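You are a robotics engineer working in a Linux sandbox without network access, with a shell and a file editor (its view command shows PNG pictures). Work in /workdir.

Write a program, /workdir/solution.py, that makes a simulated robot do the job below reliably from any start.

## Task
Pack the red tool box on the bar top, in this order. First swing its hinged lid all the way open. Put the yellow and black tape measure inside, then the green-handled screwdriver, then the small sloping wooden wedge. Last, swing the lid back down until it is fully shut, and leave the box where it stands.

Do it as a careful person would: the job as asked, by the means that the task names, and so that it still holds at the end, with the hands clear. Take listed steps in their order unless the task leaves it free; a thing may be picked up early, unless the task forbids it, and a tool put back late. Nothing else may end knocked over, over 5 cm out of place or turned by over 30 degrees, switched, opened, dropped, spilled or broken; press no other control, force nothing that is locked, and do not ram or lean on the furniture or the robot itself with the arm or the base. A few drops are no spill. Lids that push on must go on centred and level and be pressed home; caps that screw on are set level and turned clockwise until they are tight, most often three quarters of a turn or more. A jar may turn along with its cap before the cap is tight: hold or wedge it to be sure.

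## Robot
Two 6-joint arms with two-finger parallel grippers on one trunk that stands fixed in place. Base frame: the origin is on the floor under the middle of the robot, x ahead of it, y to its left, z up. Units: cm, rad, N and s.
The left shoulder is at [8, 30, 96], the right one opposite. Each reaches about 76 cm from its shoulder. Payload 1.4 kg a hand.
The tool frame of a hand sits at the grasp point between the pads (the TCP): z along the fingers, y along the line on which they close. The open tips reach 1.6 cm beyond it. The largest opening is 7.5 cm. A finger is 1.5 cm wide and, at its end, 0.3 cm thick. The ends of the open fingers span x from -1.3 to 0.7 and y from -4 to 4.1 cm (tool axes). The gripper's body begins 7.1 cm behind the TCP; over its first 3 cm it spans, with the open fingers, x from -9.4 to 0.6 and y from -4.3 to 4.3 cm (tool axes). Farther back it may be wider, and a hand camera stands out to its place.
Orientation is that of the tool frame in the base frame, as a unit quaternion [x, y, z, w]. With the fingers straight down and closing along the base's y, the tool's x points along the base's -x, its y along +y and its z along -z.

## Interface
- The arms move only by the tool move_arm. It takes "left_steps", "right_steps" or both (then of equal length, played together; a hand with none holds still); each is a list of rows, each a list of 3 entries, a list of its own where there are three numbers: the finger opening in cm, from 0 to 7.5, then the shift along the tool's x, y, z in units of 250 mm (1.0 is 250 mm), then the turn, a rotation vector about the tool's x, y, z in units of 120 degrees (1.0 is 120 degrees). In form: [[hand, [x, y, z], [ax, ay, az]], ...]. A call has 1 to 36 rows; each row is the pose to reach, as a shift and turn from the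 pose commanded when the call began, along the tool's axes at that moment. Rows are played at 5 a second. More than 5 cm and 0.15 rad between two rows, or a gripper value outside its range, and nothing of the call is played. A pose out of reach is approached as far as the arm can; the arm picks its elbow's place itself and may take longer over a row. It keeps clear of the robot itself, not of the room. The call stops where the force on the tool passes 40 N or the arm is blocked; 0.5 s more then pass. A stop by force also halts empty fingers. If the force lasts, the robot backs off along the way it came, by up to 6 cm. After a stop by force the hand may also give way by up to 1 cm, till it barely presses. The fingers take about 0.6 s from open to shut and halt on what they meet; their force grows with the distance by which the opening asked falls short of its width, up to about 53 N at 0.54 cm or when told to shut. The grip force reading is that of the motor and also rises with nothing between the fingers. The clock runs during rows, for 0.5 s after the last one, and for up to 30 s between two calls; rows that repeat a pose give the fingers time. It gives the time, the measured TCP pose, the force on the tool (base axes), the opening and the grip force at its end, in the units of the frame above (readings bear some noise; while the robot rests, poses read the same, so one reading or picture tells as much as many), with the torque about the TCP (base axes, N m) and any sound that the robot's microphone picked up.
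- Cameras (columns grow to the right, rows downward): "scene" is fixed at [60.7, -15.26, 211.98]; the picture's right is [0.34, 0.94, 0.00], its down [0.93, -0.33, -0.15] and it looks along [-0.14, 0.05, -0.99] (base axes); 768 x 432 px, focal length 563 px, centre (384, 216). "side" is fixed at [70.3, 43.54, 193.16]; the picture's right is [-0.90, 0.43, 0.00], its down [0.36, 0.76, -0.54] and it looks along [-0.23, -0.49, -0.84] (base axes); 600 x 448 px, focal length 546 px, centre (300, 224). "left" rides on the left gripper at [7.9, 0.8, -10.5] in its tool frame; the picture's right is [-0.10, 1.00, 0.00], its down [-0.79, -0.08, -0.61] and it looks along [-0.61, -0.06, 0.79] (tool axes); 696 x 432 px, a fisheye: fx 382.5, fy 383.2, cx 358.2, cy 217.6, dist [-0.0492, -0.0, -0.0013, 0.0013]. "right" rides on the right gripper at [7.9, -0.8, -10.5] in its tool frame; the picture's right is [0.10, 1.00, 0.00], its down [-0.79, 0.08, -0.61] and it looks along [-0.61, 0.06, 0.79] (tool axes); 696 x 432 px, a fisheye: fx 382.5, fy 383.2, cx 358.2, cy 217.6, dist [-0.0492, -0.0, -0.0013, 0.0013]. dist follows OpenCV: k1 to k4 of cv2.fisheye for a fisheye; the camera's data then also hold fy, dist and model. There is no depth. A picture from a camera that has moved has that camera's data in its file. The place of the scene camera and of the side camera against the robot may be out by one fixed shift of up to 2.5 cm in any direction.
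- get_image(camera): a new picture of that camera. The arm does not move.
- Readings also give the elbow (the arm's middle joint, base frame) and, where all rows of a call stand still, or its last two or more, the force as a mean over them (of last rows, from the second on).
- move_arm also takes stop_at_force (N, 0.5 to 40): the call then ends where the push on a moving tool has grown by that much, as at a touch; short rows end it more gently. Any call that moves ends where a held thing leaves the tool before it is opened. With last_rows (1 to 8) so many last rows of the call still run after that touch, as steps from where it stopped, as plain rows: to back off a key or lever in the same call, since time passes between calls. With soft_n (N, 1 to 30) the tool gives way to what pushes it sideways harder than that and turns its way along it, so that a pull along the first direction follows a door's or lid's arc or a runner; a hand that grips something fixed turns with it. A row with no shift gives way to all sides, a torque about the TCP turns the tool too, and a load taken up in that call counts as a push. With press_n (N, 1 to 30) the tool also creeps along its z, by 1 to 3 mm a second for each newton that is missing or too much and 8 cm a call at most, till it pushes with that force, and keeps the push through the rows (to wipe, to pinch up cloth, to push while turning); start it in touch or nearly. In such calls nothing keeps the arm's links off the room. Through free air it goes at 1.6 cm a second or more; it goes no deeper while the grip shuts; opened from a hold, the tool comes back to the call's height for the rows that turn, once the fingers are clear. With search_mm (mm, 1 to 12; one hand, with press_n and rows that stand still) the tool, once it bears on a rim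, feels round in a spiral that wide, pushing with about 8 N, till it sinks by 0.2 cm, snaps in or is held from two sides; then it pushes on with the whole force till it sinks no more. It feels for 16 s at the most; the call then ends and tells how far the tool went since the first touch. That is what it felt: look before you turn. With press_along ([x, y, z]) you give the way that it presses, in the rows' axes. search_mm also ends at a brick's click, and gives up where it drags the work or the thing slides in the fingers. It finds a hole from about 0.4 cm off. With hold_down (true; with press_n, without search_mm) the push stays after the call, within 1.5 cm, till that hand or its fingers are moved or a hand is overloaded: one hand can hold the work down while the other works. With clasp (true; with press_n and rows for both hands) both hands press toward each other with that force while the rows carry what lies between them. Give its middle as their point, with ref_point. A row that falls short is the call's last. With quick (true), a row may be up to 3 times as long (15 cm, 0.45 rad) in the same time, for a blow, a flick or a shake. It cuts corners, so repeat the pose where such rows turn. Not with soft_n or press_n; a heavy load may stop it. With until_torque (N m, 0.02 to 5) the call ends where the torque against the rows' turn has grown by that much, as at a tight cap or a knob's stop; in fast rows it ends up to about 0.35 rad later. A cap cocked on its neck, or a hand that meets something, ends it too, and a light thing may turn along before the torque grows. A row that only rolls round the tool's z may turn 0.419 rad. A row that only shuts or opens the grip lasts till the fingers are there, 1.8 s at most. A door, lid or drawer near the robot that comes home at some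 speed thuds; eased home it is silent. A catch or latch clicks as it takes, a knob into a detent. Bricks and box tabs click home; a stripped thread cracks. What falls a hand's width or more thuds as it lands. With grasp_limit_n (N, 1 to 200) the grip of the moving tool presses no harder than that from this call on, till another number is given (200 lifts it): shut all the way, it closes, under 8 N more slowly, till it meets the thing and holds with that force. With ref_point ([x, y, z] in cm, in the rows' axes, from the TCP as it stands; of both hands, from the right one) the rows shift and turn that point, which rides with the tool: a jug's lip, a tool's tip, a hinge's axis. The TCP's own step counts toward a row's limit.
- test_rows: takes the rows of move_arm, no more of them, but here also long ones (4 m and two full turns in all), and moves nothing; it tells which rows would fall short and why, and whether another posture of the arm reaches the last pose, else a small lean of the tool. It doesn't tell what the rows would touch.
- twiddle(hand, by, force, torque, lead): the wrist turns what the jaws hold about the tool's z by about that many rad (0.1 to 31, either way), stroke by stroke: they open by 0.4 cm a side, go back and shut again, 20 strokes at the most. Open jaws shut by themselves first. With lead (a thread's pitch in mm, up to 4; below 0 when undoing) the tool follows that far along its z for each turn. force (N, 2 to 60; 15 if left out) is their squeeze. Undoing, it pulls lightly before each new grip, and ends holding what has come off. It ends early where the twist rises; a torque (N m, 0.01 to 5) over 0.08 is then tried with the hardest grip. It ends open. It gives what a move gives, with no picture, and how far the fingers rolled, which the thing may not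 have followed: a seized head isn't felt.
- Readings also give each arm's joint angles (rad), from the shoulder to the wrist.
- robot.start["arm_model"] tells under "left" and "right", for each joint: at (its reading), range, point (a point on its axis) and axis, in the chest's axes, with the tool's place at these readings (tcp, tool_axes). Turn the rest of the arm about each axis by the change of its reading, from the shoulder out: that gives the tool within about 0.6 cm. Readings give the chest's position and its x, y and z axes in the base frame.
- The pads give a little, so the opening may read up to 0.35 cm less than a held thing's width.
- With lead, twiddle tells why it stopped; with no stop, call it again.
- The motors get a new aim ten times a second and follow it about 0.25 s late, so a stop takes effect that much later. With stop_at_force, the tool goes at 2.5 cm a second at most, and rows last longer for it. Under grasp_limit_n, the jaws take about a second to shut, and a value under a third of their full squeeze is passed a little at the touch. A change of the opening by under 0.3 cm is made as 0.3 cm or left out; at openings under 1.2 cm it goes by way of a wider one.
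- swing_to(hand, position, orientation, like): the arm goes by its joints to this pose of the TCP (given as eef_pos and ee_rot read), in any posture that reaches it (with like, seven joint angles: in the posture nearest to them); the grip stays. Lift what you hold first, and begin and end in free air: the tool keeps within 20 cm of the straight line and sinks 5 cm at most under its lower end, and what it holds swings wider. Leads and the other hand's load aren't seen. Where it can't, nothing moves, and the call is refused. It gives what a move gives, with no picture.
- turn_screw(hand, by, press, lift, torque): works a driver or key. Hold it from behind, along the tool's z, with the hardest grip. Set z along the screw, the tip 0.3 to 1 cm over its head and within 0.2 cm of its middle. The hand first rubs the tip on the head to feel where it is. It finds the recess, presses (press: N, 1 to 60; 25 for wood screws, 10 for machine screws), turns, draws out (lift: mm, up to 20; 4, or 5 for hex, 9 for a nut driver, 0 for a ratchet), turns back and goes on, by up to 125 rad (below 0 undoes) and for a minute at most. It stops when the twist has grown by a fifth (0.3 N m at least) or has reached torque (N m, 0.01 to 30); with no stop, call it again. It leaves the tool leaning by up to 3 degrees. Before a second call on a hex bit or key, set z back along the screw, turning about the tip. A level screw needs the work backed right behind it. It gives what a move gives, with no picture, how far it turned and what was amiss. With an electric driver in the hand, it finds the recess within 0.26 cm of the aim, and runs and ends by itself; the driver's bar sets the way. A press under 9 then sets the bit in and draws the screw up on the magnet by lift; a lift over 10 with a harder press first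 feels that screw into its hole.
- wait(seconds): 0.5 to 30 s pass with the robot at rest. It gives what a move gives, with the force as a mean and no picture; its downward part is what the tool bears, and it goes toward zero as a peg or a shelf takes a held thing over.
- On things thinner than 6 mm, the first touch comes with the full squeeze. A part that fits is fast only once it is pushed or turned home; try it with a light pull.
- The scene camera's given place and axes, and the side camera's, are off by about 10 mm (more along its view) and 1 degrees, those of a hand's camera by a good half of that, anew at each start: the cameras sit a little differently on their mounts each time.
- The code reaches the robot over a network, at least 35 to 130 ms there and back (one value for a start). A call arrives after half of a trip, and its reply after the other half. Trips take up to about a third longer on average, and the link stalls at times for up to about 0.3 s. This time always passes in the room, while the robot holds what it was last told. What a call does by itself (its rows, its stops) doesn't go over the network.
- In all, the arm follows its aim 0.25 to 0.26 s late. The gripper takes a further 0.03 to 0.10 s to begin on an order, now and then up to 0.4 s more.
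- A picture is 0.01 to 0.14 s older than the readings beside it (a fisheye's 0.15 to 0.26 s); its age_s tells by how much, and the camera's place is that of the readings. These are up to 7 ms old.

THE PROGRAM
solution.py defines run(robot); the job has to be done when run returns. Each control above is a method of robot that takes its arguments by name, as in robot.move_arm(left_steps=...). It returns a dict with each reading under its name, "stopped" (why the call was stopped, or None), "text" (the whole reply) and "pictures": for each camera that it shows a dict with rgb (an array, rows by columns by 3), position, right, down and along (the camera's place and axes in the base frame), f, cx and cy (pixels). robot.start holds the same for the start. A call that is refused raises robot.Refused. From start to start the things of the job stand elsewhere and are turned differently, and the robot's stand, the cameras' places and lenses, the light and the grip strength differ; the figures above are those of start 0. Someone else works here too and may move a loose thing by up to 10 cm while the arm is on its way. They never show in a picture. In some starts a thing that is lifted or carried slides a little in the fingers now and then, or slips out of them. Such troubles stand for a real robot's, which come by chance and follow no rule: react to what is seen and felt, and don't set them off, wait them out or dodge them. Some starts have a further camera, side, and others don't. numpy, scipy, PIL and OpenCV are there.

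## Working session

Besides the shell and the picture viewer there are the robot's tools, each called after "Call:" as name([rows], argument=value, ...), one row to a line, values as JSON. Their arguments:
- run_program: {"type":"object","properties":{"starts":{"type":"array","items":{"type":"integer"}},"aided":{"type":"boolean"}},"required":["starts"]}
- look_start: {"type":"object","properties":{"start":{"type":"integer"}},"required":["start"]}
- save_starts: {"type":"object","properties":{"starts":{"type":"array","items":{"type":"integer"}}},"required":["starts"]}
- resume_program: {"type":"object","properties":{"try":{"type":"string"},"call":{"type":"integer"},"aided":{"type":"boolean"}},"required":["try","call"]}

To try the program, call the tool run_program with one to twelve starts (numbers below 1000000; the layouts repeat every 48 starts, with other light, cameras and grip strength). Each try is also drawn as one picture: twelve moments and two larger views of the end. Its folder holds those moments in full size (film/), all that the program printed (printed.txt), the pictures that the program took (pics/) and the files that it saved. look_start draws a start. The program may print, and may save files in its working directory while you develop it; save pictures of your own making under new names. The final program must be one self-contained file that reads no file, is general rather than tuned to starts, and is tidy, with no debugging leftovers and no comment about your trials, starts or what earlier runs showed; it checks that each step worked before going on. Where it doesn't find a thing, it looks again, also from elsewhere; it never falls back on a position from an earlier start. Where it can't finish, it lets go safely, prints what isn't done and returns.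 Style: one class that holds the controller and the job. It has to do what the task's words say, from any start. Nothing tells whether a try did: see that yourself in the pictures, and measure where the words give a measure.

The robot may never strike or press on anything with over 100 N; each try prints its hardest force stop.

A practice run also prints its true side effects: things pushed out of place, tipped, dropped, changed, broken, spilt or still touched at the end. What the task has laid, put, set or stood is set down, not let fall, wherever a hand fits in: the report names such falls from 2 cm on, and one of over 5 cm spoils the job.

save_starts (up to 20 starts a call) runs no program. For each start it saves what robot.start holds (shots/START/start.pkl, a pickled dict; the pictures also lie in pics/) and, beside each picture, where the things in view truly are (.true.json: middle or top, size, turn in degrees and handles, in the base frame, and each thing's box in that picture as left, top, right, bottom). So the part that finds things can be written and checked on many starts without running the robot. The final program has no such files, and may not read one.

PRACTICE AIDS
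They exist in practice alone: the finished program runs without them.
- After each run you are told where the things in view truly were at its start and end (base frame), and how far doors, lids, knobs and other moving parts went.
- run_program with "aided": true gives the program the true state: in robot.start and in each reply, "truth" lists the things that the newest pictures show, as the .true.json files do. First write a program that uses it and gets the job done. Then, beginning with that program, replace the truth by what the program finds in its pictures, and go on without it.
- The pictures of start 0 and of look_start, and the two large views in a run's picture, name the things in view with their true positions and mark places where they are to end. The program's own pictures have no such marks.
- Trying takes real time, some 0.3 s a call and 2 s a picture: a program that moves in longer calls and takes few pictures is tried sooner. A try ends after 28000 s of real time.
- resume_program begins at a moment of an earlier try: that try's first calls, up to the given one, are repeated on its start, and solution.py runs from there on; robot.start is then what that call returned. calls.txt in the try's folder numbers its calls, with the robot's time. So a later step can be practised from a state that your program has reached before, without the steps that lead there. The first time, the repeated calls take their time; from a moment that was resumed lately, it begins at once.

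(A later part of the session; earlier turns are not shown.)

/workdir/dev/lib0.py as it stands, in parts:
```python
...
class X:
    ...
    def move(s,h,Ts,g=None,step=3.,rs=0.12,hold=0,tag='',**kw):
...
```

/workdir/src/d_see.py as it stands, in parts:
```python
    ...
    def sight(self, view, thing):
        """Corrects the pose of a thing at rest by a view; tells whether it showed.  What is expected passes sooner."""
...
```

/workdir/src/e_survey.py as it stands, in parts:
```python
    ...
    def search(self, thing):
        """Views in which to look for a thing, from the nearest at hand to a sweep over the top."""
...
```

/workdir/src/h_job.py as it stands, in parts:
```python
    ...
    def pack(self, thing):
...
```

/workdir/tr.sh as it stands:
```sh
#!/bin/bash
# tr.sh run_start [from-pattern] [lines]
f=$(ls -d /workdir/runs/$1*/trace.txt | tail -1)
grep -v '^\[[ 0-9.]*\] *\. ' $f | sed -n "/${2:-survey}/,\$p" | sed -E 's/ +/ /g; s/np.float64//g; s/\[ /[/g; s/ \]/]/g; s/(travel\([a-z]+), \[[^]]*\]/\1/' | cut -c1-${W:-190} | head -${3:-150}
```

Call:
run_program(starts=[0,33,2,4,6,7], aided=true)

```text
start 0: the program ran to its end; ended at 411 s after 179 calls; force stops 0; side effects: none; picture: runs/020_start0/film.png
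truly, at the start (base frame, cm): tool box lid middle [52.9, -6.2, 106.2], turned to -0.0 degrees (shut 0.0, open 105.0); tape measure middle [37.5, 29.4, 91.7], turned 143.0 degrees; tool box middle [53.0, -6.3, 95.6], turned -150.0 degrees; cross head screwdriver middle [56.5, -47.1, 90.8], turned -34.0 degrees; pine wedge middle [38.4, 10.0, 92.0], turned 30.0 degrees; tape measure lock middle [33.1, 31.2, 91.7], slid to 0.0 (shut 0.0, open 1.3); tape hook middle [36.2, 34.8, 91.7], slid to -0.0 (shut 0.0, open 60.0); cooler door lock middle [30.1, -52.0, 85.1], turned to 0.0 degrees (shut 90.0, open 0.0); dishwasher start button middle [30.0, 38.0, 81.9], slid to -0.0 (shut 0.0, open 0.2); cancel button middle [30.0, 47.5, 81.5], slid to -0.0 (shut 0.0, open 0.2); rinse program button middle [30.0, 52.5, 81.5], slid to -0.0 (shut 0.0, open 0.2); rapid program button middle [30.0, 54.8, 81.5], slid to -0.0 (shut 0.0, open 0.2); glass program button middle [30.0, 57.2, 81.5], slid to -0.0 (shut 0.0, open 0.2); pine lath middle [58.8, 47.5, 89.7], turned -97.0 degrees; eco program button middle [30.0, 59.5, 81.5], slid to -0.0 (shut 0.0, open 0.2); normal program button middle [30.0, 61.8, 81.5], slid to -0.0 (shut 0.0, open 0.2)
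truly, at the end (base frame, cm): tool box lid middle [53.3, -6.7, 106.2], turned to -0.0 degrees (shut 0.0, open 105.0); tape measure middle [60.4, -1.7, 92.1], turned -178.0 degrees; tool box middle [53.4, -6.8, 95.6], turned -150.0 degrees; cross head screwdriver middle [61.3, -7.9, 91.2], turned 24.0 degrees; pine wedge middle [49.3, -6.9, 92.4], turned 33.0 degrees; cooler door lock middle [30.1, -52.0, 85.1], turned to 0.0 degrees (shut 90.0, open 0.0); pine lath middle [58.8, 47.5, 89.7], turned -97.0 degrees
truly, parts that move: tool box lid turns from 0 (shut) to 105 (open) degrees: -0 at the start, -0 to 105 on the way, -0 at the end; tape measure lock slides from 0 (shut) to 13 (open) mm: 0 at the start, 0 to 0 on the way, 0 at the end; tape hook slides from 0 (shut) to 600 (open) mm: -0 at the start, -0 to -0 on the way, -0 at the end; cooler door lock turns from 90 (shut) to 0 (open) degrees: 0 at the start, 0 to 0 on the way, 0 at the end; dishwasher start button slides from 0 (shut) to 2 (open) mm: -0 at the start, -0 to -0 on the way, -0 at the end; cancel button slides from 0 (shut) to 2 (open) mm: -0 at the start, -0 to -0 on the way, -0 at the end; rinse program button slides from 0 (shut) to 2 (open) mm: -0 at the start, -0 to -0 on the way, -0 at the end; rapid program button slides from 0 (shut) to 2 (open) mm: -0 at the start, -0 to -0 on the way, -0 at the end
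Done: the box is packed and shut.
calls 179 clock 410 cpu 71

start 33: the program ran to its end; ended at 410 s after 190 calls; force stops 0; side effects: none; picture: runs/020_start33/film.png
truly, at the start (base frame, cm): tool box lid middle [52.9, 2.7, 106.2], turned to -0.0 degrees (shut 0.0, open 105.0); tape measure middle [46.0, 41.2, 91.7], turned -163.0 degrees; tool box middle [53.0, 2.6, 95.6], turned -150.0 degrees; cross head screwdriver middle [45.0, -28.7, 90.8], turned -76.0 degrees; pine wedge middle [38.4, 18.8, 92.0], turned 30.0 degrees; tape measure lock middle [41.9, 38.7, 91.7], slid to 0.0 (shut 0.0, open 1.3); tape hook middle [40.8, 43.3, 91.7], slid to -0.0 (shut 0.0, open 60.0); cooler door lock middle [30.1, -22.0, 85.1], turned to 0.0 degrees (shut 90.0, open 0.0); dishwasher start button middle [30.0, 68.0, 81.9], slid to -0.0 (shut 0.0, open 0.2)
truly, at the end (base frame, cm): tool box lid middle [53.5, 2.0, 106.2], turned to -0.0 degrees (shut 0.0, open 105.0); tape measure middle [63.3, 5.9, 92.1], turned -172.0 degrees; tool box middle [53.6, 1.9, 95.6], turned -151.0 degrees; cross head screwdriver middle [54.4, -2.1, 91.2], turned -163.0 degrees; pine wedge middle [51.7, 2.6, 92.4], turned 31.0 degrees; cooler door lock middle [30.1, -22.0, 85.1], turned to 0.0 degrees (shut 90.0, open 0.0)
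truly, parts that move: tool box lid turns from 0 (shut) to 105 (open) degrees: -0 at the start, -0 to 105 on the way, -0 at the end; tape measure lock slides from 0 (shut) to 13 (open) mm: 0 at the start, 0 to 0 on the way, 0 at the end; tape hook slides from 0 (shut) to 600 (open) mm: -0 at the start, -0 to -0 on the way, -0 at the end; cooler door lock turns from 90 (shut) to 0 (open) degrees: 0 at the start, 0 to 0 on the way, 0 at the end; dishwasher start button slides from 0 (shut) to 2 (open) mm: -0 at the start, -0 to -0 on the way, -0 at the end; cooler top wine rack slides from 0 (shut) to 300 (open) mm: 0 at the start, 0 to 0 on the way, 0 at the end; cooler fourth wine rack slides from 0 (shut) to 300 (open) mm: 0 at the start, 0 to 0 on the way, 0 at the end; cancel button slides from 0 (shut) to 2 (open) mm: -0 at the start, -0 to -0 on the way, -0 at the end
Done: the box is packed and shut.
calls 190 clock 410 cpu 80

start 2: the program ran to its end; ended at 458 s after 209 calls; force stops 0; side effects: none; picture: runs/020_start2/film.png
truly, at the start (base frame, cm): tool box lid middle [52.9, -3.0, 106.2], turned to -0.0 degrees (shut 0.0, open 105.0); tape measure middle [56.5, 26.1, 91.7], turned -69.0 degrees; tool box middle [53.0, -3.1, 95.6], turned -150.0 degrees; cross head screwdriver middle [42.3, -38.0, 90.8], turned -161.0 degrees; pine wedge middle [38.4, 13.2, 92.0], turned 30.0 degrees; tape hook middle [54.8, 20.8, 91.7], slid to -0.0 (shut 0.0, open 60.0); cooler door lock middle [30.1, -22.0, 85.1], turned to 0.0 degrees (shut 90.0, open 0.0); tape measure lock middle [59.3, 22.2, 91.7], slid to 0.0 (shut 0.0, open 1.3); dishwasher start button middle [30.0, 68.0, 81.9], slid to -0.0 (shut 0.0, open 0.2)
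truly, at the end (base frame, cm): tool box lid middle [53.9, -4.3, 106.2], turned to -0.0 degrees (shut 0.0, open 105.0); tape measure middle [63.7, 1.1, 92.1], turned 10.0 degrees; tool box middle [53.9, -4.4, 95.6], turned -151.0 degrees; cross head screwdriver middle [47.6, -2.7, 91.2], turned -157.0 degrees; pine wedge middle [53.3, -7.0, 92.4], turned 26.0 degrees; cooler door lock middle [30.1, -22.0, 85.1], turned to 0.0 degrees (shut 90.0, open 0.0)
truly, parts that move: tool box lid turns from 0 (shut) to 105 (open) degrees: -0 at the start, -0 to 105 on the way, -0 at the end; tape hook slides from 0 (shut) to 600 (open) mm: -0 at the start, -0 to -0 on the way, -0 at the end; cooler door lock turns from 90 (shut) to 0 (open) degrees: 0 at the start, 0 to 0 on the way, 0 at the end; tape measure lock slides from 0 (shut) to 13 (open) mm: 0 at the start, 0 to 0 on the way, 0 at the end; dishwasher start button slides from 0 (shut) to 2 (open) mm: -0 at the start, -0 to -0 on the way, -0 at the end; cooler top wine rack slides from 0 (shut) to 300 (open) mm: 0 at the start, 0 to 0 on the way, 0 at the end; cooler fourth wine rack slides from 0 (shut) to 300 (open) mm: 0 at the start, 0 to 0 on the way, 0 at the end; cooler third wine rack slides from 0 (shut) to 300 (open) mm: 0 at the start, 0 to 0 on the way, 0 at the end
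Done: the box is packed and shut.
calls 209 clock 458 cpu 89

start 4: the program ran to its end; ended at 390 s after 186 calls; force stops 0; side effects: none; picture: runs/020_start4/film.png
truly, at the start (base frame, cm): tool box lid middle [62.9, 1.0, 106.2], turned to -0.0 degrees (shut 0.0, open 105.0); tape measure middle [43.9, 28.7, 91.7], turned 49.0 degrees; tool box middle [63.0, 0.9, 95.6], turned -150.0 degrees; cross head screwdriver middle [49.1, -37.3, 90.8], turned -18.0 degrees; pine wedge middle [48.4, 17.1, 92.0], turned 30.0 degrees; cooler door lock middle [40.1, -22.0, 85.1], turned to 0.0 degrees (shut 90.0, open 0.0); tape measure lock middle [46.0, 33.0, 91.7], slid to 0.0 (shut 0.0, open 1.3); tape hook middle [49.3, 29.7, 91.7], slid to -0.0 (shut 0.0, open 60.0); mixer bottle middle [58.0, -17.0, 70.4], turned -50.0 degrees; dishwasher start button middle [40.0, 68.0, 81.9], slid to -0.0 (shut 0.0, open 0.2); drink can middle [62.9, -25.3, 65.4], turned -90.0 degrees; cooler can door middle [42.2, -21.4, 49.4], turned to 0.0 degrees (shut 0.0, open 100.0)
truly, at the end (base frame, cm): tool box lid middle [63.2, 0.7, 106.2], turned to -0.0 degrees (shut 0.0, open 105.0); tape measure middle [66.9, 2.4, 92.1], turned 7.0 degrees; tool box middle [63.2, 0.7, 95.6], turned -150.0 degrees; cross head screwdriver middle [60.8, -8.6, 91.2], turned 24.0 degrees; pine wedge middle [60.0, -3.8, 93.0], turned -1.0 degrees; cooler door lock middle [40.1, -22.0, 85.1], turned to 0.0 degrees (shut 90.0, open 0.0)
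truly, parts that move: tool box lid turns from 0 (shut) to 105 (open) degrees: -0 at the start, -0 to 105 on the way, -0 at the end; cooler door lock turns from 90 (shut) to 0 (open) degrees: 0 at the start, 0 to 0 on the way, 0 at the end; tape measure lock slides from 0 (shut) to 13 (open) mm: 0 at the start, 0 to 0 on the way, 0 at the end; tape hook slides from 0 (shut) to 600 (open) mm: -0 at the start, -0 to -0 on the way, -0 at the end; dishwasher start button slides from 0 (shut) to 2 (open) mm: -0 at the start, -0 to -0 on the way, -0 at the end; cooler can door turns from 0 (shut) to 100 (open) degrees: 0 at the start, 0 to 0 on the way, 0 at the end; cooler fourth wine rack slides from 0 (shut) to 300 (open) mm: 0 at the start, 0 to 0 on the way, 0 at the end; cooler top wine rack slides from 0 (shut) to 300 (open) mm: 0 at the start, 0 to 0 on the way, 0 at the end
Done: the box is packed and shut.
calls 186 clock 390 cpu 68

start 6: the program ran to its end; ended at 388 s after 181 calls; force stops 0; side effects: none; picture: runs/020_start6/film.png
truly, at the start (base frame, cm): tool box lid middle [57.9, 1.6, 106.2], turned to -0.0 degrees (shut 0.0, open 105.0); tape measure middle [61.8, 30.3, 91.7], turned 25.0 degrees; tool box middle [58.0, 1.5, 95.6], turned -150.0 degrees; cross head screwdriver middle [52.5, -30.2, 90.8], turned 31.0 degrees; pine wedge middle [43.4, 17.8, 92.0], turned 30.0 degrees; cooler door lock middle [35.1, -32.0, 85.1], turned to 0.0 degrees (shut 90.0, open 0.0); dishwasher start button middle [35.0, 58.0, 81.9], slid to -0.0 (shut 0.0, open 0.2); mixer bottle middle [53.0, -27.0, 70.4], turned -50.0 degrees; tape measure lock middle [65.5, 33.3, 91.7], slid to 0.0 (shut 0.0, open 1.3); tape hook middle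 [67.2, 28.9, 91.7], slid to -0.0 (shut 0.0, open 60.0); cancel button middle [35.0, 67.5, 81.5], slid to -0.0 (shut 0.0, open 0.2); cooler can door middle [37.2, -31.4, 49.4], turned to 0.0 degrees (shut 0.0, open 100.0); beer bottle middle [56.1, 7.2, 64.9], turned -90.0 degrees
truly, at the end (base frame, cm): tool box lid middle [59.0, 0.4, 106.2], turned to -0.0 degrees (shut 0.0, open 105.0); tape measure middle [65.1, 3.6, 92.1], turned 3.0 degrees; tool box middle [59.0, 0.3, 95.6], turned -151.0 degrees; cross head screwdriver middle [68.3, -0.5, 93.2], turned 19.0 degrees; pine wedge middle [55.2, 0.1, 92.4], turned 60.0 degrees; cooler door lock middle [35.1, -32.0, 85.1], turned to 0.0 degrees (shut 90.0, open 0.0)
truly, parts that move: tool box lid turns from 0 (shut) to 105 (open) degrees: -0 at the start, -0 to 105 on the way, -0 at the end; cooler door lock turns from 90 (shut) to 0 (open) degrees: 0 at the start, 0 to 0 on the way, 0 at the end; dishwasher start button slides from 0 (shut) to 2 (open) mm: -0 at the start, -0 to -0 on the way, -0 at the end; tape measure lock slides from 0 (shut) to 13 (open) mm: 0 at the start, 0 to 0 on the way, 0 at the end; tape hook slides from 0 (shut) to 600 (open) mm: -0 at the start, -0 to -0 on the way, -0 at the end; cancel button slides from 0 (shut) to 2 (open) mm: -0 at the start, -0 to -0 on the way, -0 at the end; cooler can door turns from 0 (shut) to 100 (open) degrees: 0 at the start, 0 to 0 on the way, 0 at the end; cooler top wine rack slides from 0 (shut) to 300 (open) mm: 0 at the start, 0 to 0 on the way, 0 at the end
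Done: the box is packed and shut.
calls 181 clock 388 cpu 70

start 7: the program ran to its end; ended at 353 s after 159 calls; force stops 0; side effects: none; picture: runs/020_start7/film.png
truly, at the start (base frame, cm): tool box lid middle [57.9, -1.0, 106.2], turned to -0.0 degrees (shut 0.0, open 105.0); tape measure middle [57.5, 36.1, 91.7], turned -130.0 degrees; tool box middle [58.0, -1.1, 95.6], turned -150.0 degrees; cross head screwdriver middle [52.0, -49.2, 90.8], turned -24.0 degrees; pine wedge middle [43.4, 15.2, 92.0], turned 30.0 degrees; cooler door lock middle [35.1, -27.0, 85.1], turned to 0.0 degrees (shut 90.0, open 0.0); tape hook middle [52.1, 35.0, 91.7], slid to -0.0 (shut 0.0, open 60.0); tape measure lock middle [55.5, 31.8, 91.7], slid to 0.0 (shut 0.0, open 1.3); dishwasher start button middle [35.0, 63.0, 81.9], slid to -0.0 (shut 0.0, open 0.2); cooler can door middle [37.2, -26.4, 49.4], turned to 0.0 degrees (shut 0.0, open 100.0)
truly, at the end (base frame, cm): tool box lid middle [67.0, -16.8, 111.2], turned to 105.0 degrees (shut 0.0, open 105.0); tape measure middle [65.1, 2.2, 92.1], turned -172.0 degrees; tool box middle [58.4, -1.6, 95.6], turned -150.0 degrees; cross head screwdriver middle [67.3, -3.0, 91.2], turned 20.0 degrees; pine wedge middle [55.3, -2.5, 92.4], turned 58.0 degrees; cooler door lock middle [35.1, -27.0, 85.1], turned to 0.0 degrees (shut 90.0, open 0.0); dishwasher start button middle [35.0, 63.0, 81.9], slid to -0.0 (shut 0.0, open 0.2)
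truly, parts that move: tool box lid turns from 0 (shut) to 105 (open) degrees: -0 at the start, -0 to 105 on the way, 105 at the end; cooler door lock turns from 90 (shut) to 0 (open) degrees: 0 at the start, 0 to 0 on the way, 0 at the end; tape hook slides from 0 (shut) to 600 (open) mm: -0 at the start, -0 to -0 on the way, -0 at the end; tape measure lock slides from 0 (shut) to 13 (open) mm: 0 at the start, 0 to 0 on the way, 0 at the end; dishwasher start button slides from 0 (shut) to 2 (open) mm: -0 at the start, -0 to -0 on the way, -0 at the end; cooler can door turns from 0 (shut) to 100 (open) degrees: 0 at the start, 0 to 0 on the way, 0 at the end; cooler top wine rack slides from 0 (shut) to 300 (open) mm: 0 at the start, 0 to 0 on the way, 0 at the end; cooler fourth wine rack slides from 0 (shut) to 300 (open) mm: 0 at the start, 0 to 0 on the way, 0 at the end
Not done, as the wedge is out of reach: put in the wedge, shut the lid
calls 159 clock 353 cpu 84
```

```bash
cd /workdir && cat > dg.py <<'EOF'
#!/usr/bin/env python
import sys,re,glob
for tag in sys.argv[1:]:
  for f in sorted(glob.glob('/workdir/runs/%s*/trace.txt'%tag)):
    out=[];pic=None
    for l in open(f):
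        l=re.sub(r' +',' ',l);m=re.search(r'picture (\d+)',l)
        if m: pic=m.group(1)
        if '> pack(' in l: out.append('\n  '+l.split('pack(')[1][:4]+':')
        elif '> shut_lid' in l: out.append('\n  shut:')
        elif '< plan' in l: out.append(re.sub(r'<.*>','',l.split('move(')[1].split(')')[0]).replace(' cost ','').replace('left ','L').replace('right ','R'))
        elif '= sight_held' in l:
            m=re.search(r'-> (\w+) w ([\d.]+).*?(?:true-est (\[.*?\]) tilt (\S+) est (\S+))?\s*(\(\d+s cpu\))?$',l)
            v=[round(float(x),1) for x in m.group(3)[1:-1].split()] if m.group(3) else ''
            out.append('H%s(%s%s %s/%s)'%(pic,'' if m.group(1)=='True' else 'LOST ',' '.join(map(str,v)),m.group(4),m.group(5)))
        elif '= sight(' in l and out: out.append(('+' if 'True' in l else '-')+pic)
        elif '= shows_inside' in l and 'True' in l: out.append('in')
        elif '!!' in l: out.append('!!'+l.split('!!')[1].strip().replace('move_arm ','').replace('None ','')[:70])
        elif '-> False' in l and not re.search('settle|shows_inside|sight',l): out.append('F:'+re.search(r'[=<] (\w+)',l).group(1))
        elif '> open_lid' in l: out.append('open:')
        elif re.search('< (check_box)|= swing_hook',l):
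            m=re.search(r'lid ([-\d.]+) \| true \[([-\d.]+), ([-\d.]+).*lid ([-\d.]+)',l)
            if m: out.append('%s[%s/%s @%s,%s]'%('B' if 'check' in l else 'h',m.group(1),m.group(4),m.group(2),m.group(3)))
        elif 'Error' in l or 'REFUSED' in l: out.append(l.strip())
    print(f.split('/')[-2],' '.join(out))
EOF
chmod +x dg.py; ./dg.py 020; ./tr.sh 020_start2 '> lower_lip' 24 | cut -c1-200
```

```text
020_start0 open: h[16.0/15.5 @53.4,-6.8] F:follow_box B[105.6/105.0 @53.4,-6.8] 
  tape: +22 Ldirect2.1 +23 +24 H25(1.0 -1.0 -1.1 1/1) H26(0.4 0.5 -1.6 36/36) H27(0.8 0.5 -1.4 15/15) -28 in 
  scre: +29 Rdirect0.3 +30 +31 H32(0.8 -0.4 0.3 2/2) H33(0.8 0.7 -0.0 30/29) H34(0.8 0.9 0.4 15/15) -35 in 
  wedg: +36 Rdirect0.3 +37 +38 H39(1.6 0.6 0.2 3/4) H40(1.1 0.8 -0.2 11/11) H41(1.2 0.5 -0.2 2/2) -42 in 
  shut: B[105.6/105.0 @53.4,-6.8] h[19.0/17.4 @53.4,-6.8] h[4.0/5.4 @53.4,-6.8] !!['heard: click'] B[-0.1/-0.0 @53.4,-6.8]
020_start2 open: h[16.0/14.1 @53.5,-3.7] B[106.0/105.0 @53.8,-4.3] 
  tape: +21 Ldirect2.3 +22 +23 +24 F:pick +25 Ldirect0.9 +26 +27 +28 +29 H30(-0.4 -0.5 0.8 1/1) H31(0.7 -0.4 -0.1 30/31) H32(0.5 -0.5 -0.0 11/12) -33 -34 -35 in 
  scre: +36 Rdirect0.3 +37 +38 H39(0.5 0.2 -0.0 2/2) H40(0.7 0.0 -0.2 28/29) H41(0.7 -0.2 0.1 15/16) -42 -43 in 
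  wedg: +44 Rdirect0.3 +45 +46 H47(1.2 -0.0 0.1 4/4) H48(0.9 0.3 -0.3 13/13) H49(1.0 0.2 -0.2 2/2) -50 -51 in 
  shut: B[106.1/105.0 @53.8,-4.3] h[19.0/16.0 @53.8,-4.3] h[4.0/3.7 @53.8,-4.3] !!['heard: click'] B[0.0/-0.0 @53.9,-4.4]
020_start33 open: h[16.0/16.1 @53.3,2.2] B[104.9/105.0 @53.5,1.9] 
  tape: +21 Ldirect0.5 +22 +23 +24 -25 +26 H27(0.6 -0.1 -0.8 1/1) H28(0.6 0.1 -0.9 21/21) H29(0.6 -0.1 -0.9 10/10) -30 -31 -32 in 
  scre: +33 Rdirect2.0 +34 +35 H36(-0.7 0.5 0.7 3/4) H37(0.3 1.0 -0.2 11/12) H38(0.4 0.9 -0.1 9/10) -39 -40 -41 -42 in 
  wedg: +43 Rdirect0.4 +44 +45 H46(0.6 0.7 0.1 2/2) H47(0.2 1.1 0.1 8/8) H48(0.3 0.7 -0.0 1/1) -49 -50 -51 in 
  shut: B[106.0/105.0 @53.5,1.9] h[19.0/16.7 @53.5,1.9] h[4.0/4.1 @53.5,2.0] !!['heard: click'] B[-0.0/-0.0 @53.6,1.9]
020_start4 open: h[16.0/15.0 @63.2,0.7] B[105.9/105.0 @63.2,0.6] 
  tape: +21 Ldirect2.7 +22 +23 H24(0.2 0.0 -0.4 1/2) H25(0.0 -0.2 -0.5 38/38) H26(0.2 -0.5 -0.6 15/15) -27 -28 -29 in 
  scre: +30 Rdirect6.4 +33 +34 H35(0.4 -0.1 -0.1 0/1) H36(0.6 0.1 0.3 25/27) H37(0.7 0.4 0.5 21/20) -38 -39 -40 -41 in 
  wedg: +42 Ldirect3.4 +43 +44 H45(0.2 -0.2 -0.7 1/1) H46(0.2 -0.1 -0.6 46/46) H47(0.1 -0.1 -0.5 23/23) -48 -49 -50 -51 in 
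  shut: B[105.3/105.0 @63.2,0.6] h[19.0/17.4 @63.2,0.6] h[4.0/4.3 @63.2,0.6] !!['heard: click'] B[0.2/-0.0 @63.2,0.7]
020_start6 open: h[16.0/15.7 @58.6,0.8] B[105.0/105.0 @59.0,0.3] 
  tape: +21 Ldirect2.1 +22 +23 H24(0.9 1.5 -0.5 3/3) H25(0.4 1.6 -0.6 40/40) H26(0.8 1.5 -0.8 18/18) -27 -28 -29 in 
  scre: +30 Rdirect1.2 +31 +32 H33(-0.4 1.3 0.7 1/1) H34(0.2 2.4 0.1 13/13) H35(0.2 2.4 -0.1 6/6) -36 -37 -38 -39 in 
  wedg: +40 Rdirect0.8 +41 +42 H43(0.9 1.6 -0.2 6/6) H44(-0.3 1.9 0.7 16/17) H45(-0.4 1.5 0.6 2/2) -46 -47 -48 +49 
  shut: B[105.3/105.0 @59.0,0.3] h[19.0/17.4 @59.0,0.3] h[4.0/4.4 @59.0,0.3] !!['heard: click'] B[0.0/-0.0 @59.0,0.3]
020_start7 open: h[16.0/15.1 @58.4,-1.5] B[105.4/105.0 @58.4,-1.6] 
  tape: -21 -22 +23 Ldirect1.5 +24 +25 +26 +27 F:pick +28 Ldirect1.5 +29 +30 H31(0.1 -0.2 -0.5 2/2) H32(0.3 -0.0 -0.1 45/46) H33(0.2 -0.1 -0.2 17/17) -34 -35 -36 in 
  scre: +37 Rdirect0.6 +38 +39 H40(-0.9 0.8 0.5 0/1) H41(0.0 0.4 0.7 15/15) H42(-0.2 0.7 0.7 10/9) -43 -44 -45 -46 in 
  wedg: +47 Rdirect0.8 +48 +49 H50(0.6 -0.1 0.8 5/5) H51(0.2 0.2 0.7 16/16) H52(0.1 -0.2 0.5 2/2) +53
[176 400.7] > lower_lip(<[0. 0. 0.] z[0. -1. -0.03]>)
[177 403.4] = swing_hook(<[0. 0. 0.] z[0. -1. -0.03]>, 16.42, 4) -> True box [54.25 -4.61 89.51] 28.4 lid 4.0 | true [53.8, -4.3, 95.6] -151.0 lid 3.7 
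[178 404.5] = slide(left, <[48.43 5.78 107.02] z[0.47 -0.88 -0.04]>, 0.60) -> True miss [0.12 -0.21 -0.18 0. 0.01 -0.] w 7.50 lid 2.8 box [53.8, -4.3] 
[179 405.2] = settle(left, [0.3, 0.25, 0.1], 2) -> True miss [0.08 0.15 -0.08 0. 0. 0.] w 7.50 lid 1.8 box [53.8, -4.3] 
[180 406.8] = slide(left, <[48.29 6.04 107.03] z[0.47 -0.88 -0.04]>, 0.60) -> True miss [0.08 0.34 -0.13 -0. 0. 0.01] w 7.50 lid 0.9 box [53.8, -4.3] 
[181 407.5] = settle(left, [0.3, 0.25, 0.1], 2) -> True miss [0.12 0.16 -0.01 -0. 0. 0.01] w 7.50 lid 1.5 box [53.8, -4.3] 
[182 412.1] !! move_arm None ['heard: click']
[182 412.1] = slide(left, <[48.27 6.08 104.42] z[0.47 -0.88 -0.04]>, 0.40, [0. 0. 0.]) -> True miss [0.21 -1.72 0.27 0.04 0.01 -0.03] w 7.47 lid 0.7 box [53.8, -4.3] 
[183 414.7] = slide(left, <[48.29 6.04 107.03] z[0.47 -0.88 -0.04]>, 0.60) -> True miss [0.09 0.58 0.14 -0.01 0.01 0.01] w 7.50 lid 0.7 box [53.8, -4.3] 
[185 416.4] = settle(left, [0.3, 0.25, 0.1], 2) -> False miss [-0.03 0.54 0.12 -0.02 0. 0.02] w 7.50 lid 0.7 box [53.8, -4.3] 
[186 417.9] = slide(left, <[48.17 6.26 107.03] z[0.47 -0.88 -0.04]>, 0.60) -> True miss [0.04 0.56 -0.11 -0.02 0. 0.02] w 7.50 lid 0.7 box [53.8, -4.3] 
[188 419.5] = settle(left, [0.3, 0.25, 0.1], 2) -> False miss [0.02 0.47 0.01 -0.01 -0. 0.01] w 7.50 lid 0.6 box [53.8, -4.3] 
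[189 422.5] = slide(left, <[48.15 6.3 104.42] z[0.47 -0.88 -0.04]>, 0.40, [0. 0. 0.]) -> True miss [0.16 -1.82 0.21 0.05 0.01 -0.04] w 7.50 lid 0.6 box [53.8, -4.3] 
[190 425.0] = slide(left, <[48.17 6.26 107.03] z[0.47 -0.88 -0.04]>, 0.60) -> True miss [0.02 0.58 0.11 -0.01 0.01 0.01] w 7.50 lid 0.5 box [53.8, -4.3] 
[192 426.6] = settle(left, [0.3, 0.25, 0.1], 2) -> False miss [0.07 0.45 -0. -0.01 -0. 0.02] w 7.50 lid 0.6 box [53.8, -4.3] 
[193 428.1] = slide(left, <[48.05 6.48 107.03] z[0.47 -0.88 -0.04]>, 0.60) -> True miss [-0.02 0.48 -0.16 -0.01 -0. 0.02] w 7.50 lid 0.6 box [53.8, -4.3] 
[195 429.8] = settle(left, [0.3, 0.25, 0.1], 2) -> False miss [-0.1 0.19 0.11 -0.01 -0. 0.01] w 7.50 lid 0.7 box [53.8, -4.3] 
[196 433.0] = slide(left, <[48.03 6.52 104.42] z[0.47 -0.88 -0.04]>, 0.40, [0. 0. 0.]) -> True miss [-0.03 -1.85 0.16 0.05 0. -0.04] w 7.50 lid -0.0 box [53.9, -4.4] 
[197 435.5] = slide(left, <[48.05 6.48 107.03] z[0.47 -0.88 -0.04]>, 0.60) -> True miss [-0.06 0.35 0.18 -0. -0. 0.] w 7.50 lid 0.5 box [53.9, -4.4] 
[199 437.1] = settle(left, [0.3, 0.25, 0.1], 2) -> False miss [0.09 0.23 0.04 -0.01 0. 0.] w 7.50 lid 0.8 box [53.9, -4.4] 
[200 438.8] = slide(left, <[47.74 7.05 107.03] z[0.47 -0.88 -0.04]>, 0.60) -> True miss [-0.08 -0.65 -0.14 0.01 0. -0.01] w 7.50 lid 3.2 box [53.9, -4.4] 
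[202 440.5] = settle(left, [0.3, 0.25, 0.1], 2) -> False miss [0.22 -1.88 0.01 0.05 0. -0.05] w 7.50 lid -0.0 box [53.9, -4.4] 
[203 442.8] = slide(left, <[47.72 7.09 104.43] z[0.47 -0.88 -0.04]>, 0.40, [0. 0. 0.]) -> True miss [-0.1 -2.9 -0.25 0.07 -0. -0.07] w 7.50 lid -0.0 box [53.9, -4.4] 
[203 442.8] < lower_lip -> None 
```

```bash
cd /workdir && for s in 0 33 4 6; do echo == $s; ./tr.sh 020_start$s/ '> lower_lip' 40 2>/dev/null | sed '/< lower_lip/q' | grep -E 'slide' | sed -E 's/.*slide\(left, <\[[^]]*\] z\[[^]]*\]>, ([0-9.]+).*miss \[([^ ]+) ([^ ]+) ([^ ]+).*lid ([^ ]+) box.*/\1:y\3,lid\5/' | tr '\n' ' '; done; sed -i 's#runs/\$1\*/trace.txt#runs/$1*/trace.txt /workdir/runs/$1/trace.txt 2>/dev/null#' tr.sh; cat tr.sh | head -3
```

```text
== 0
== 33
== 4
== 6
#!/bin/bash
# tr.sh run_start [from-pattern] [lines]
f=$(ls -d /workdir/runs/$1*/trace.txt /workdir/runs/$1/trace.txt 2>/dev/null | tail -1)
```

```bash
cd /workdir && cat > ll.sh <<'EOF'
for t in "$@"; do echo -n "$t: "; W=300 ./tr.sh $t '> lower_lip' 60 | sed '/< leave_lip/q' | grep -E 'slide|click' | sed -E 's/.*click.*/CLICK/; s/.*slide\(left, <\[[^]]*\] z\[[^]]*\]>, ([0-9.]+).*miss \[([^ ]+) ([^ ]+) ([^ ]+).*lid ([^ ]+) box.*/\1:y\3,lid\5/' | tr '\n' ' '; echo; done
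EOF
sed -i 's#^f=.*#f=$(ls -d /workdir/runs/$1/trace.txt 2>/dev/null || ls -d /workdir/runs/$1*/trace.txt | tail -1)#' tr.sh; bash ll.sh 020_start{0,33,4,6}; ./tr.sh 020_start2 '> open_lid' 36 | cut -c1-200;  ./tr.sh 020_start7 'picture 52' 16
```

```text
020_start0: 0.60:y-0.59,lid4.5 0.60:y0.27,lid1.5 CLICK 0.40:y-0.22,lid-0.0 1.20:y-0.31,lid-0.0 1.20:y-0.35,lid-0.0 
020_start33: 0.60:y-0.2,lid3.0 0.60:y-0.17,lid3.0 CLICK 0.40:y-0.1,lid-0.0 1.20:y-0.11,lid-0.0 1.20:y-0.,lid-0.0 
020_start4: 0.60:y-0.11,lid3.3 0.60:y0.17,lid2.1 CLICK 0.40:y-0.27,lid-0.0 1.20:y-0.26,lid-0.0 1.20:y-0.1,lid-0.0 
020_start6: 0.60:y-0.14,lid3.1 0.60:y0.22,lid2.2 CLICK 0.40:y0.08,lid-0.0 1.20:y0.06,lid-0.0 1.20:y-0.08,lid-0.0 
[38 80.7] > open_lid()
[38 80.7] = choose_seat() -> <[-20.3 5.4 15.35] z[1. -0.09 0.]> 
[39 92.0] = travel(right) -> True miss [-0.02 -0.07 -0.07 0. -0. 0.] w 7.50 lid -0.0 box [53.0, -3.1] 
[39 92.0] = choose_facing() -> <[0. 0. 0.] z[0. -1. -0.03]> 
[39 92.0] > lift_lip(<[0. 0. 0.] z[0. -1. -0.03]>, 16, 0.00)
[40 97.4] = travel(left) -> True miss [0.05 0.04 -0.04 0. 0.01 -0.] w 7.50 lid -0.0 box [53.0, -3.1] 
[41 97.4] picture 16 left
[41 97.4] = follow_box(view) -> True box [53.61 -2.38 89.67] 29.5 lid -0.0 | true [53.0, -3.1, 95.6] -150.0 lid -0.0 
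[42 99.4] = slide(left, <[46.58 9.53 104.83] z[0.49 -0.87 -0.03]>, 1.00) -> True miss [-0.06 -0.1 0.03 0. 0. -0.] w 7.50 lid -0.0 box [53.0, -3.1] 
[42 99.4] = settle(left, 0.15) -> True miss [-0.06 -0.1 0.03 0. 0. -0.] w 7.50 lid -0.0 box [53.0, -3.1] 
[43 100.9] = slide(left, <[47.17 8.48 104.83] z[0.49 -0.87 -0.03]>, 1.00) -> True miss [-0.03 0.24 0.03 -0. 0. 0.] w 7.50 lid -0.0 box [53.0, -3.1] 
[44 101.7] = settle(left, 0.15) -> True miss [-0.11 0.15 -0.03 -0.01 -0.01 0.01] w 7.50 lid -0.0 box [53.0, -3.1] 
[45 103.2] = slide(left, <[47.47 7.96 104.84] z[0.49 -0.87 -0.03]>, 1.00) -> True miss [0.1 0.48 -0.03 -0.01 -0. 0.01] w 7.50 lid -0.0 box [53.0, -3.1] 
[45 103.2] = settle(left, 0.50) -> True miss [0.1 0.48 -0.03 -0.01 -0. 0.01] w 7.50 lid -0.0 box [53.0, -3.1] 
[46 106.8] = swing_hook(<[0. 0. 0.] z[0. -1. -0.03]>, 0, 16) -> True box [53.61 -2.38 89.67] 29.5 lid 16.0 | true [53.5, -3.7, 95.6] -150.0 lid 14.1 
[46 106.8] < lift_lip -> True 
[46 106.8] > enter_cage(<[-20.3 5.4 15.35] z[1. -0.09 0.]>)
[47 106.8] picture 17 right
[47 106.8] = follow_box(view, [1]) -> True box [54.03 -3.82 89.57] 28.8 lid 14.3 | true [53.5, -3.7, 95.6] -150.0 lid 14.1 
[48 108.0] = slide(right, <[30.53 -11.78 108.73] z[0.91 0.41 -0.01]>) -> True miss [-0.09 -0.12 -0.14 0.01 -0. 0.01] w 7.50 lid 14.1 box [53.5, -3.7] 
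[48 108.0] = settle(right, 0.25) -> True miss [-0.09 -0.12 -0.14 0.01 -0. 0.01] w 7.50 lid 14.1 box [53.5, -3.7] 
[49 108.0] picture 18 right
[49 108.0] = follow_box(view, [1]) -> True box [54.11 -4.27 89.58] 27.9 lid 14.1 | true [53.5, -3.7, 95.6] -150.0 lid 14.1 
[50 109.1] = slide(right, <[30.52 -11.83 108.74] z[0.92 0.39 -0.02]>) -> True miss [0.05 -0.06 -0.14 0. 0. 0.01] w 7.50 lid 14.2 box [53.5, -3.7] 
[50 109.1] = settle(right, 0.25) -> True miss [0.05 -0.06 -0.14 0. 0. 0.01] w 7.50 lid 14.2 box [53.5, -3.7] 
[51 111.5] = slide(right, <[36.04 -9.48 108.65] z[0.92 0.39 -0.02]>, 1.20) -> True miss [-0.03 -0.27 -0.05 0.01 -0.01 0.01] w 7.50 lid 14.3 box [53.5, -3.7] 
[53 114.6] = grip(right, 6.50) -> None miss [0.01 -0.15 -0.12 0. 0. 0.01] w 6.51 lid 14.4 box [53.5, -3.7] 
[53 114.6] < enter_cage -> True 
[54 116.8] = swing_cage(<[-20.3 5.4 15.35] z[1. -0.09 0.]>, 14.15, 19.15) -> True box [54.11 -4.27 89.58] 27.9 lid 19.1 | true [53.5, -3.8, 95.6] -150.0 lid 17.9 
[54 116.8] > leave_lip(<[0. 0. 0.] z[0. -1. -0.03]>)
[55 118.7] = slide(left, <[48.69 5.29 111.49] z[0.47 -0.88 -0.04]>, 1.20, [0. 0. 0.]) -> True miss [-0.28 -0.98 0.38 0.02 -0.02 -0.02] w 7.50 lid 17.3 box [53.8, -4.3] 
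[56 120.9] = slide(left, <[46.59 9.26 111.53] z[0.47 -0.88 -0.04]>, 1.20, [0. 0. 0.]) -> True miss [-0.1 -0.1 -0.05 -0. -0. -0.] w 7.50 lid 17.4 box [53.8, -4.3] 
[57 126.1] = travel(left) -> True miss [-0.11 -0.05 0.13 0.01 0. -0.] w 7.50 lid 17.5 box [53.8, -4.3] 
[57 126.1] < leave_lip -> None 
[58 131.8] = swing_cage(<[-20.3 5.4 15.35] z[1. -0.09 0.]>, 19.15, 106) -> True box [54.11 -4.27 89.58] 27.9 lid 106.0 | true [53.8, -4.3, 95.6] -151.0 lid 105.0 
[58 131.8] > leave_cage(<[-20.3 5.4 15.35] z[1. -0.09 0.]>)
[150 331.2] picture 52 right
[150 331.2] = sight_held(right) -> True w 3.53 s1.06 in_hand [0.37 0.02 -2.45] | true-est [0.14 -0.23 0.52] tilt 2 est 2 
[150 331.2] = settle(right, 0.30, 3) -> True miss [0.17 -0.06 0.13 -0. 0.01 0.] w 3.53 
[151 333.9] = slide(right, <[55.89 -0.96 92.01] z[0.35 0.53 -0.77]>, 0.70, [0. 0. 0.]) -> True miss [0.29 0.05 0.01 -0. 0.01 0.01] w 3.53 
[151 333.9] < lower -> True 
[151 333.9] > release(right, 4.90)
[153 337.1] = grip(right, 4.90) -> None miss [0.22 0.04 -0.05 -0. 0.01 0.01] w 4.93 
[153 337.1] < release -> None 
[154 341.3] < put -> True 
[154 341.3] > locate(wedge)
[155 341.3] picture 53 right
[155 341.3] = sight(view, wedge) -> True <[66.06 78.74 89.51] z[-0. -0. 1.]> yaw 88 s0.83 | err [9.79 79.69 -2.06] 30 deg 
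[155 341.3] < locate -> None <[66.06 78.74 89.51] z[-0. -0. 1.]> yaw 88 s0.83 | err [9.79 79.69 -2.06] 30 deg 
[155 341.3] > plan(wedge)
[155 341.3] = landings(left, wedge, arr(22, 4, 4), 4.90, 5) -> n=110 [1.46 1.69 1.72] (2s cpu)
[155 341.3] = landings(right, wedge, arr(22, 4, 4), 4.90, 5) -> n=110 [0.08 0.41 0.67] (2s cpu)
```

```bash
cd /workdir && ./tr.sh 020_start2 '> pick' 20 | cut -c1-170; ./tr.sh 020_start7 '> pick' 24 | grep -v picture| cut -c1-170; ./tr.sh 020_start0 '> leave_cage' 10 | cut -c1-170
```

```text
[68 149.3] > pick(left, tape measure, n=1 [0.22])
[69 166.3] = grip(left, 7.50) -> None miss [-0.05 -0.08 0.12 0. 0.01 -0.] w 7.50 
[70 170.9] = travel(left) -> True miss [0.08 -0.12 0.13 0. 0. 0.01] w 7.50 
[71 170.9] picture 22 left
[71 170.9] = sight(view, tape measure) -> True <[56.79 27.12 91.5] z[0. 0. 1.]> yaw -69 s0.93 | err [0.29 1.02 -0.2] 0 deg 
[71 170.9] = confirm(left, tape measure) -> True 
[72 173.3] = slide(left, <[55.89 29.51 95.87] z[0.19 -0.51 -0.84]>) -> True miss [0.05 0.01 -0.17 -0. 0. 0.] w 7.50 
[72 173.3] = settle(left, [0.25, 0.08000000000000007, 0.25], 8) -> True miss [0.05 0.01 -0.17 -0. 0. 0.] w 7.50 
[73 173.3] picture 23 left
[73 173.3] = sight(view, tape measure) -> True <[56.71 26.88 91.6] z[0. -0. 1.]> yaw -70 s0.94 | err [0.21 0.78 -0.1] 1 deg 
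[73 173.3] = confirm(left, tape measure) -> True 
[74 175.0] = slide(left, <[55.82 29.27 95.97] z[0.19 -0.51 -0.84]>) -> True miss [0.16 -0.11 -0.27 0.01 0. 0.01] w 7.50 
[75 175.8] = settle(left, [0.25, 0.08000000000000007, 0.25], 8) -> True miss [-0.11 -0.04 0.13 0. 0. 0.01] w 7.50 
[76 175.8] picture 24 left
[76 175.8] = sight(view, tape measure) -> True <[56.75 26.87 91.63] z[0. 0. 1.]> yaw -69 s0.96 | err [0.25 0.77 -0.07] 0 deg 
[76 175.8] = confirm(left, tape measure) -> True 
[77 179.2] = slide(left, <[56.75 26.86 92.03] z[0.19 -0.51 -0.84]>, 0.90) -> True miss [-2.56 0.54 2.28 -0.03 -0.1 -0.] w 7.50 
[77 179.2] > release(left, 7.50)
[79 181.9] = grip(left, 7.50) -> None miss [-2.57 0.58 2.28 -0.03 -0.1 -0.] w 7.50 
[79 181.9] < release -> None 
[72 152.6] > pick(left, tape measure, n=1 [0.4])
[73 167.3] = grip(left, 7.50) -> None miss [-0.09 -0.14 -0.13 0. -0.01 0.01] w 7.50 
[74 170.3] = travel(left) -> True miss [0.07 0.05 0.01 -0. 0. 0.] w 7.50 
[75 170.3] = sight(view, tape measure) -> True <[57.73 36.4 91.3] z[0. -0.01 1.]> yaw -133 s0.78 | err [0.23 0.3 -0.4] 3 deg 
[75 170.3] = confirm(left, tape measure) -> True 
[76 172.8] = slide(left, <[55.1 33.53 95.72] z[0.47 0.51 -0.72]>) -> True miss [-0.03 0.05 -0.13 0. -0. 0.] w 7.50 
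[76 172.8] = settle(left, [0.25, 0.08000000000000007, 0.25], 8) -> True miss [-0.03 0.05 -0.13 0. -0. 0.] w 7.50 
[77 172.8] = sight(view, tape measure) -> True <[57.05 35.9 91.67] z[0.01 0.01 1.]> yaw -131 s0.78 | err [-0.45 -0.2 -0.03] 1 deg 
[77 172.8] = confirm(left, tape measure) -> True 
[78 174.8] = slide(left, <[54.55 33.03 96.16] z[0.45 0.52 -0.73]>) -> True miss [-0.15 -0.17 -0.11 0.01 -0.01 -0.] w 7.50 
[81 177.3] = settle(left, [0.25, 0.08000000000000007, 0.25], 8) -> True miss [-0.15 -0.06 0.13 0. -0. -0.01] w 7.50 
[82 177.3] = sight(view, tape measure) -> True <[57.52 35.96 91.5] z[0.01 -0. 1.]> yaw -131 s0.81 | err [0.02 -0.14 -0.2] 1 deg 
[82 177.3] = confirm(left, tape measure) -> True 
[83 179.2] = slide(left, <[54.99 33.05 95.96] z[0.45 0.52 -0.72]>) -> True miss [-0.09 0.04 0.13 0. -0. -0.] w 7.50 
[83 179.2] = settle(left, [0.25, 0.08000000000000007, 0.25], 8) -> True miss [-0.09 0.04 0.13 0. -0. -0.] w 7.50 
[84 179.2] = sight(view, tape measure) -> True <[57.18 35.44 91.64] z[0.01 0. 1.]> yaw -130 s0.80 | err [-0.32 -0.66 -0.06] 1 deg 
[84 179.2] = confirm(left, tape measure) -> True 
[85 182.5] = slide(left, <[57.22 35.47 92.04] z[0.44 0.53 -0.73]>, 0.90) -> True miss [3.36 1.01 1.04 -0.03 0.09 0.04] w 7.50 
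[85 182.5] > release(left, 7.50)
[87 185.3] = grip(left, 7.50) -> None miss [3.36 1.01 1.04 -0.03 0.09 0.04] w 7.50 
[63 139.7] > leave_cage(<[-20.3 5.4 15.35] z[0.98 -0.17 0.]>)
[65 142.8] = grip(right, 7.50) -> None miss [-0.12 -0.03 0.01 0.01 -0. -0.01] w 7.50 
[66 142.8] picture 19 right
[66 142.8] = follow_box(view) -> True box [54.9 -7.04 89.39] 28.6 lid 104.3 | true [53.4, -6.8, 95.7] -151.0 lid 105.0 
[67 144.6] = slide(right, <[47.14 -31.01 116.26] z[0.84 0.51 -0.17]>, 1.20) -> True miss [-0.02 -0.05 0.17 -0. 0. 0.] w 7.50 
[68 147.4] = slide(right, <[41.24 -34.58 117.45] z[0.84 0.51 -0.17]>, 1.20) -> True miss [-0.03 0.06 -0.05 -0. -0. 0.] w 7.50 
[69 150.9] = travel(right) -> True miss [-0.1 0.12 -0.14 0. -0.01 0.] w 7.50 
[69 150.9] < leave_cage -> None 
[69 150.9] > check_box()
[69 150.9] > inspect(left, arr(18, 3), 53.69, 10)
```

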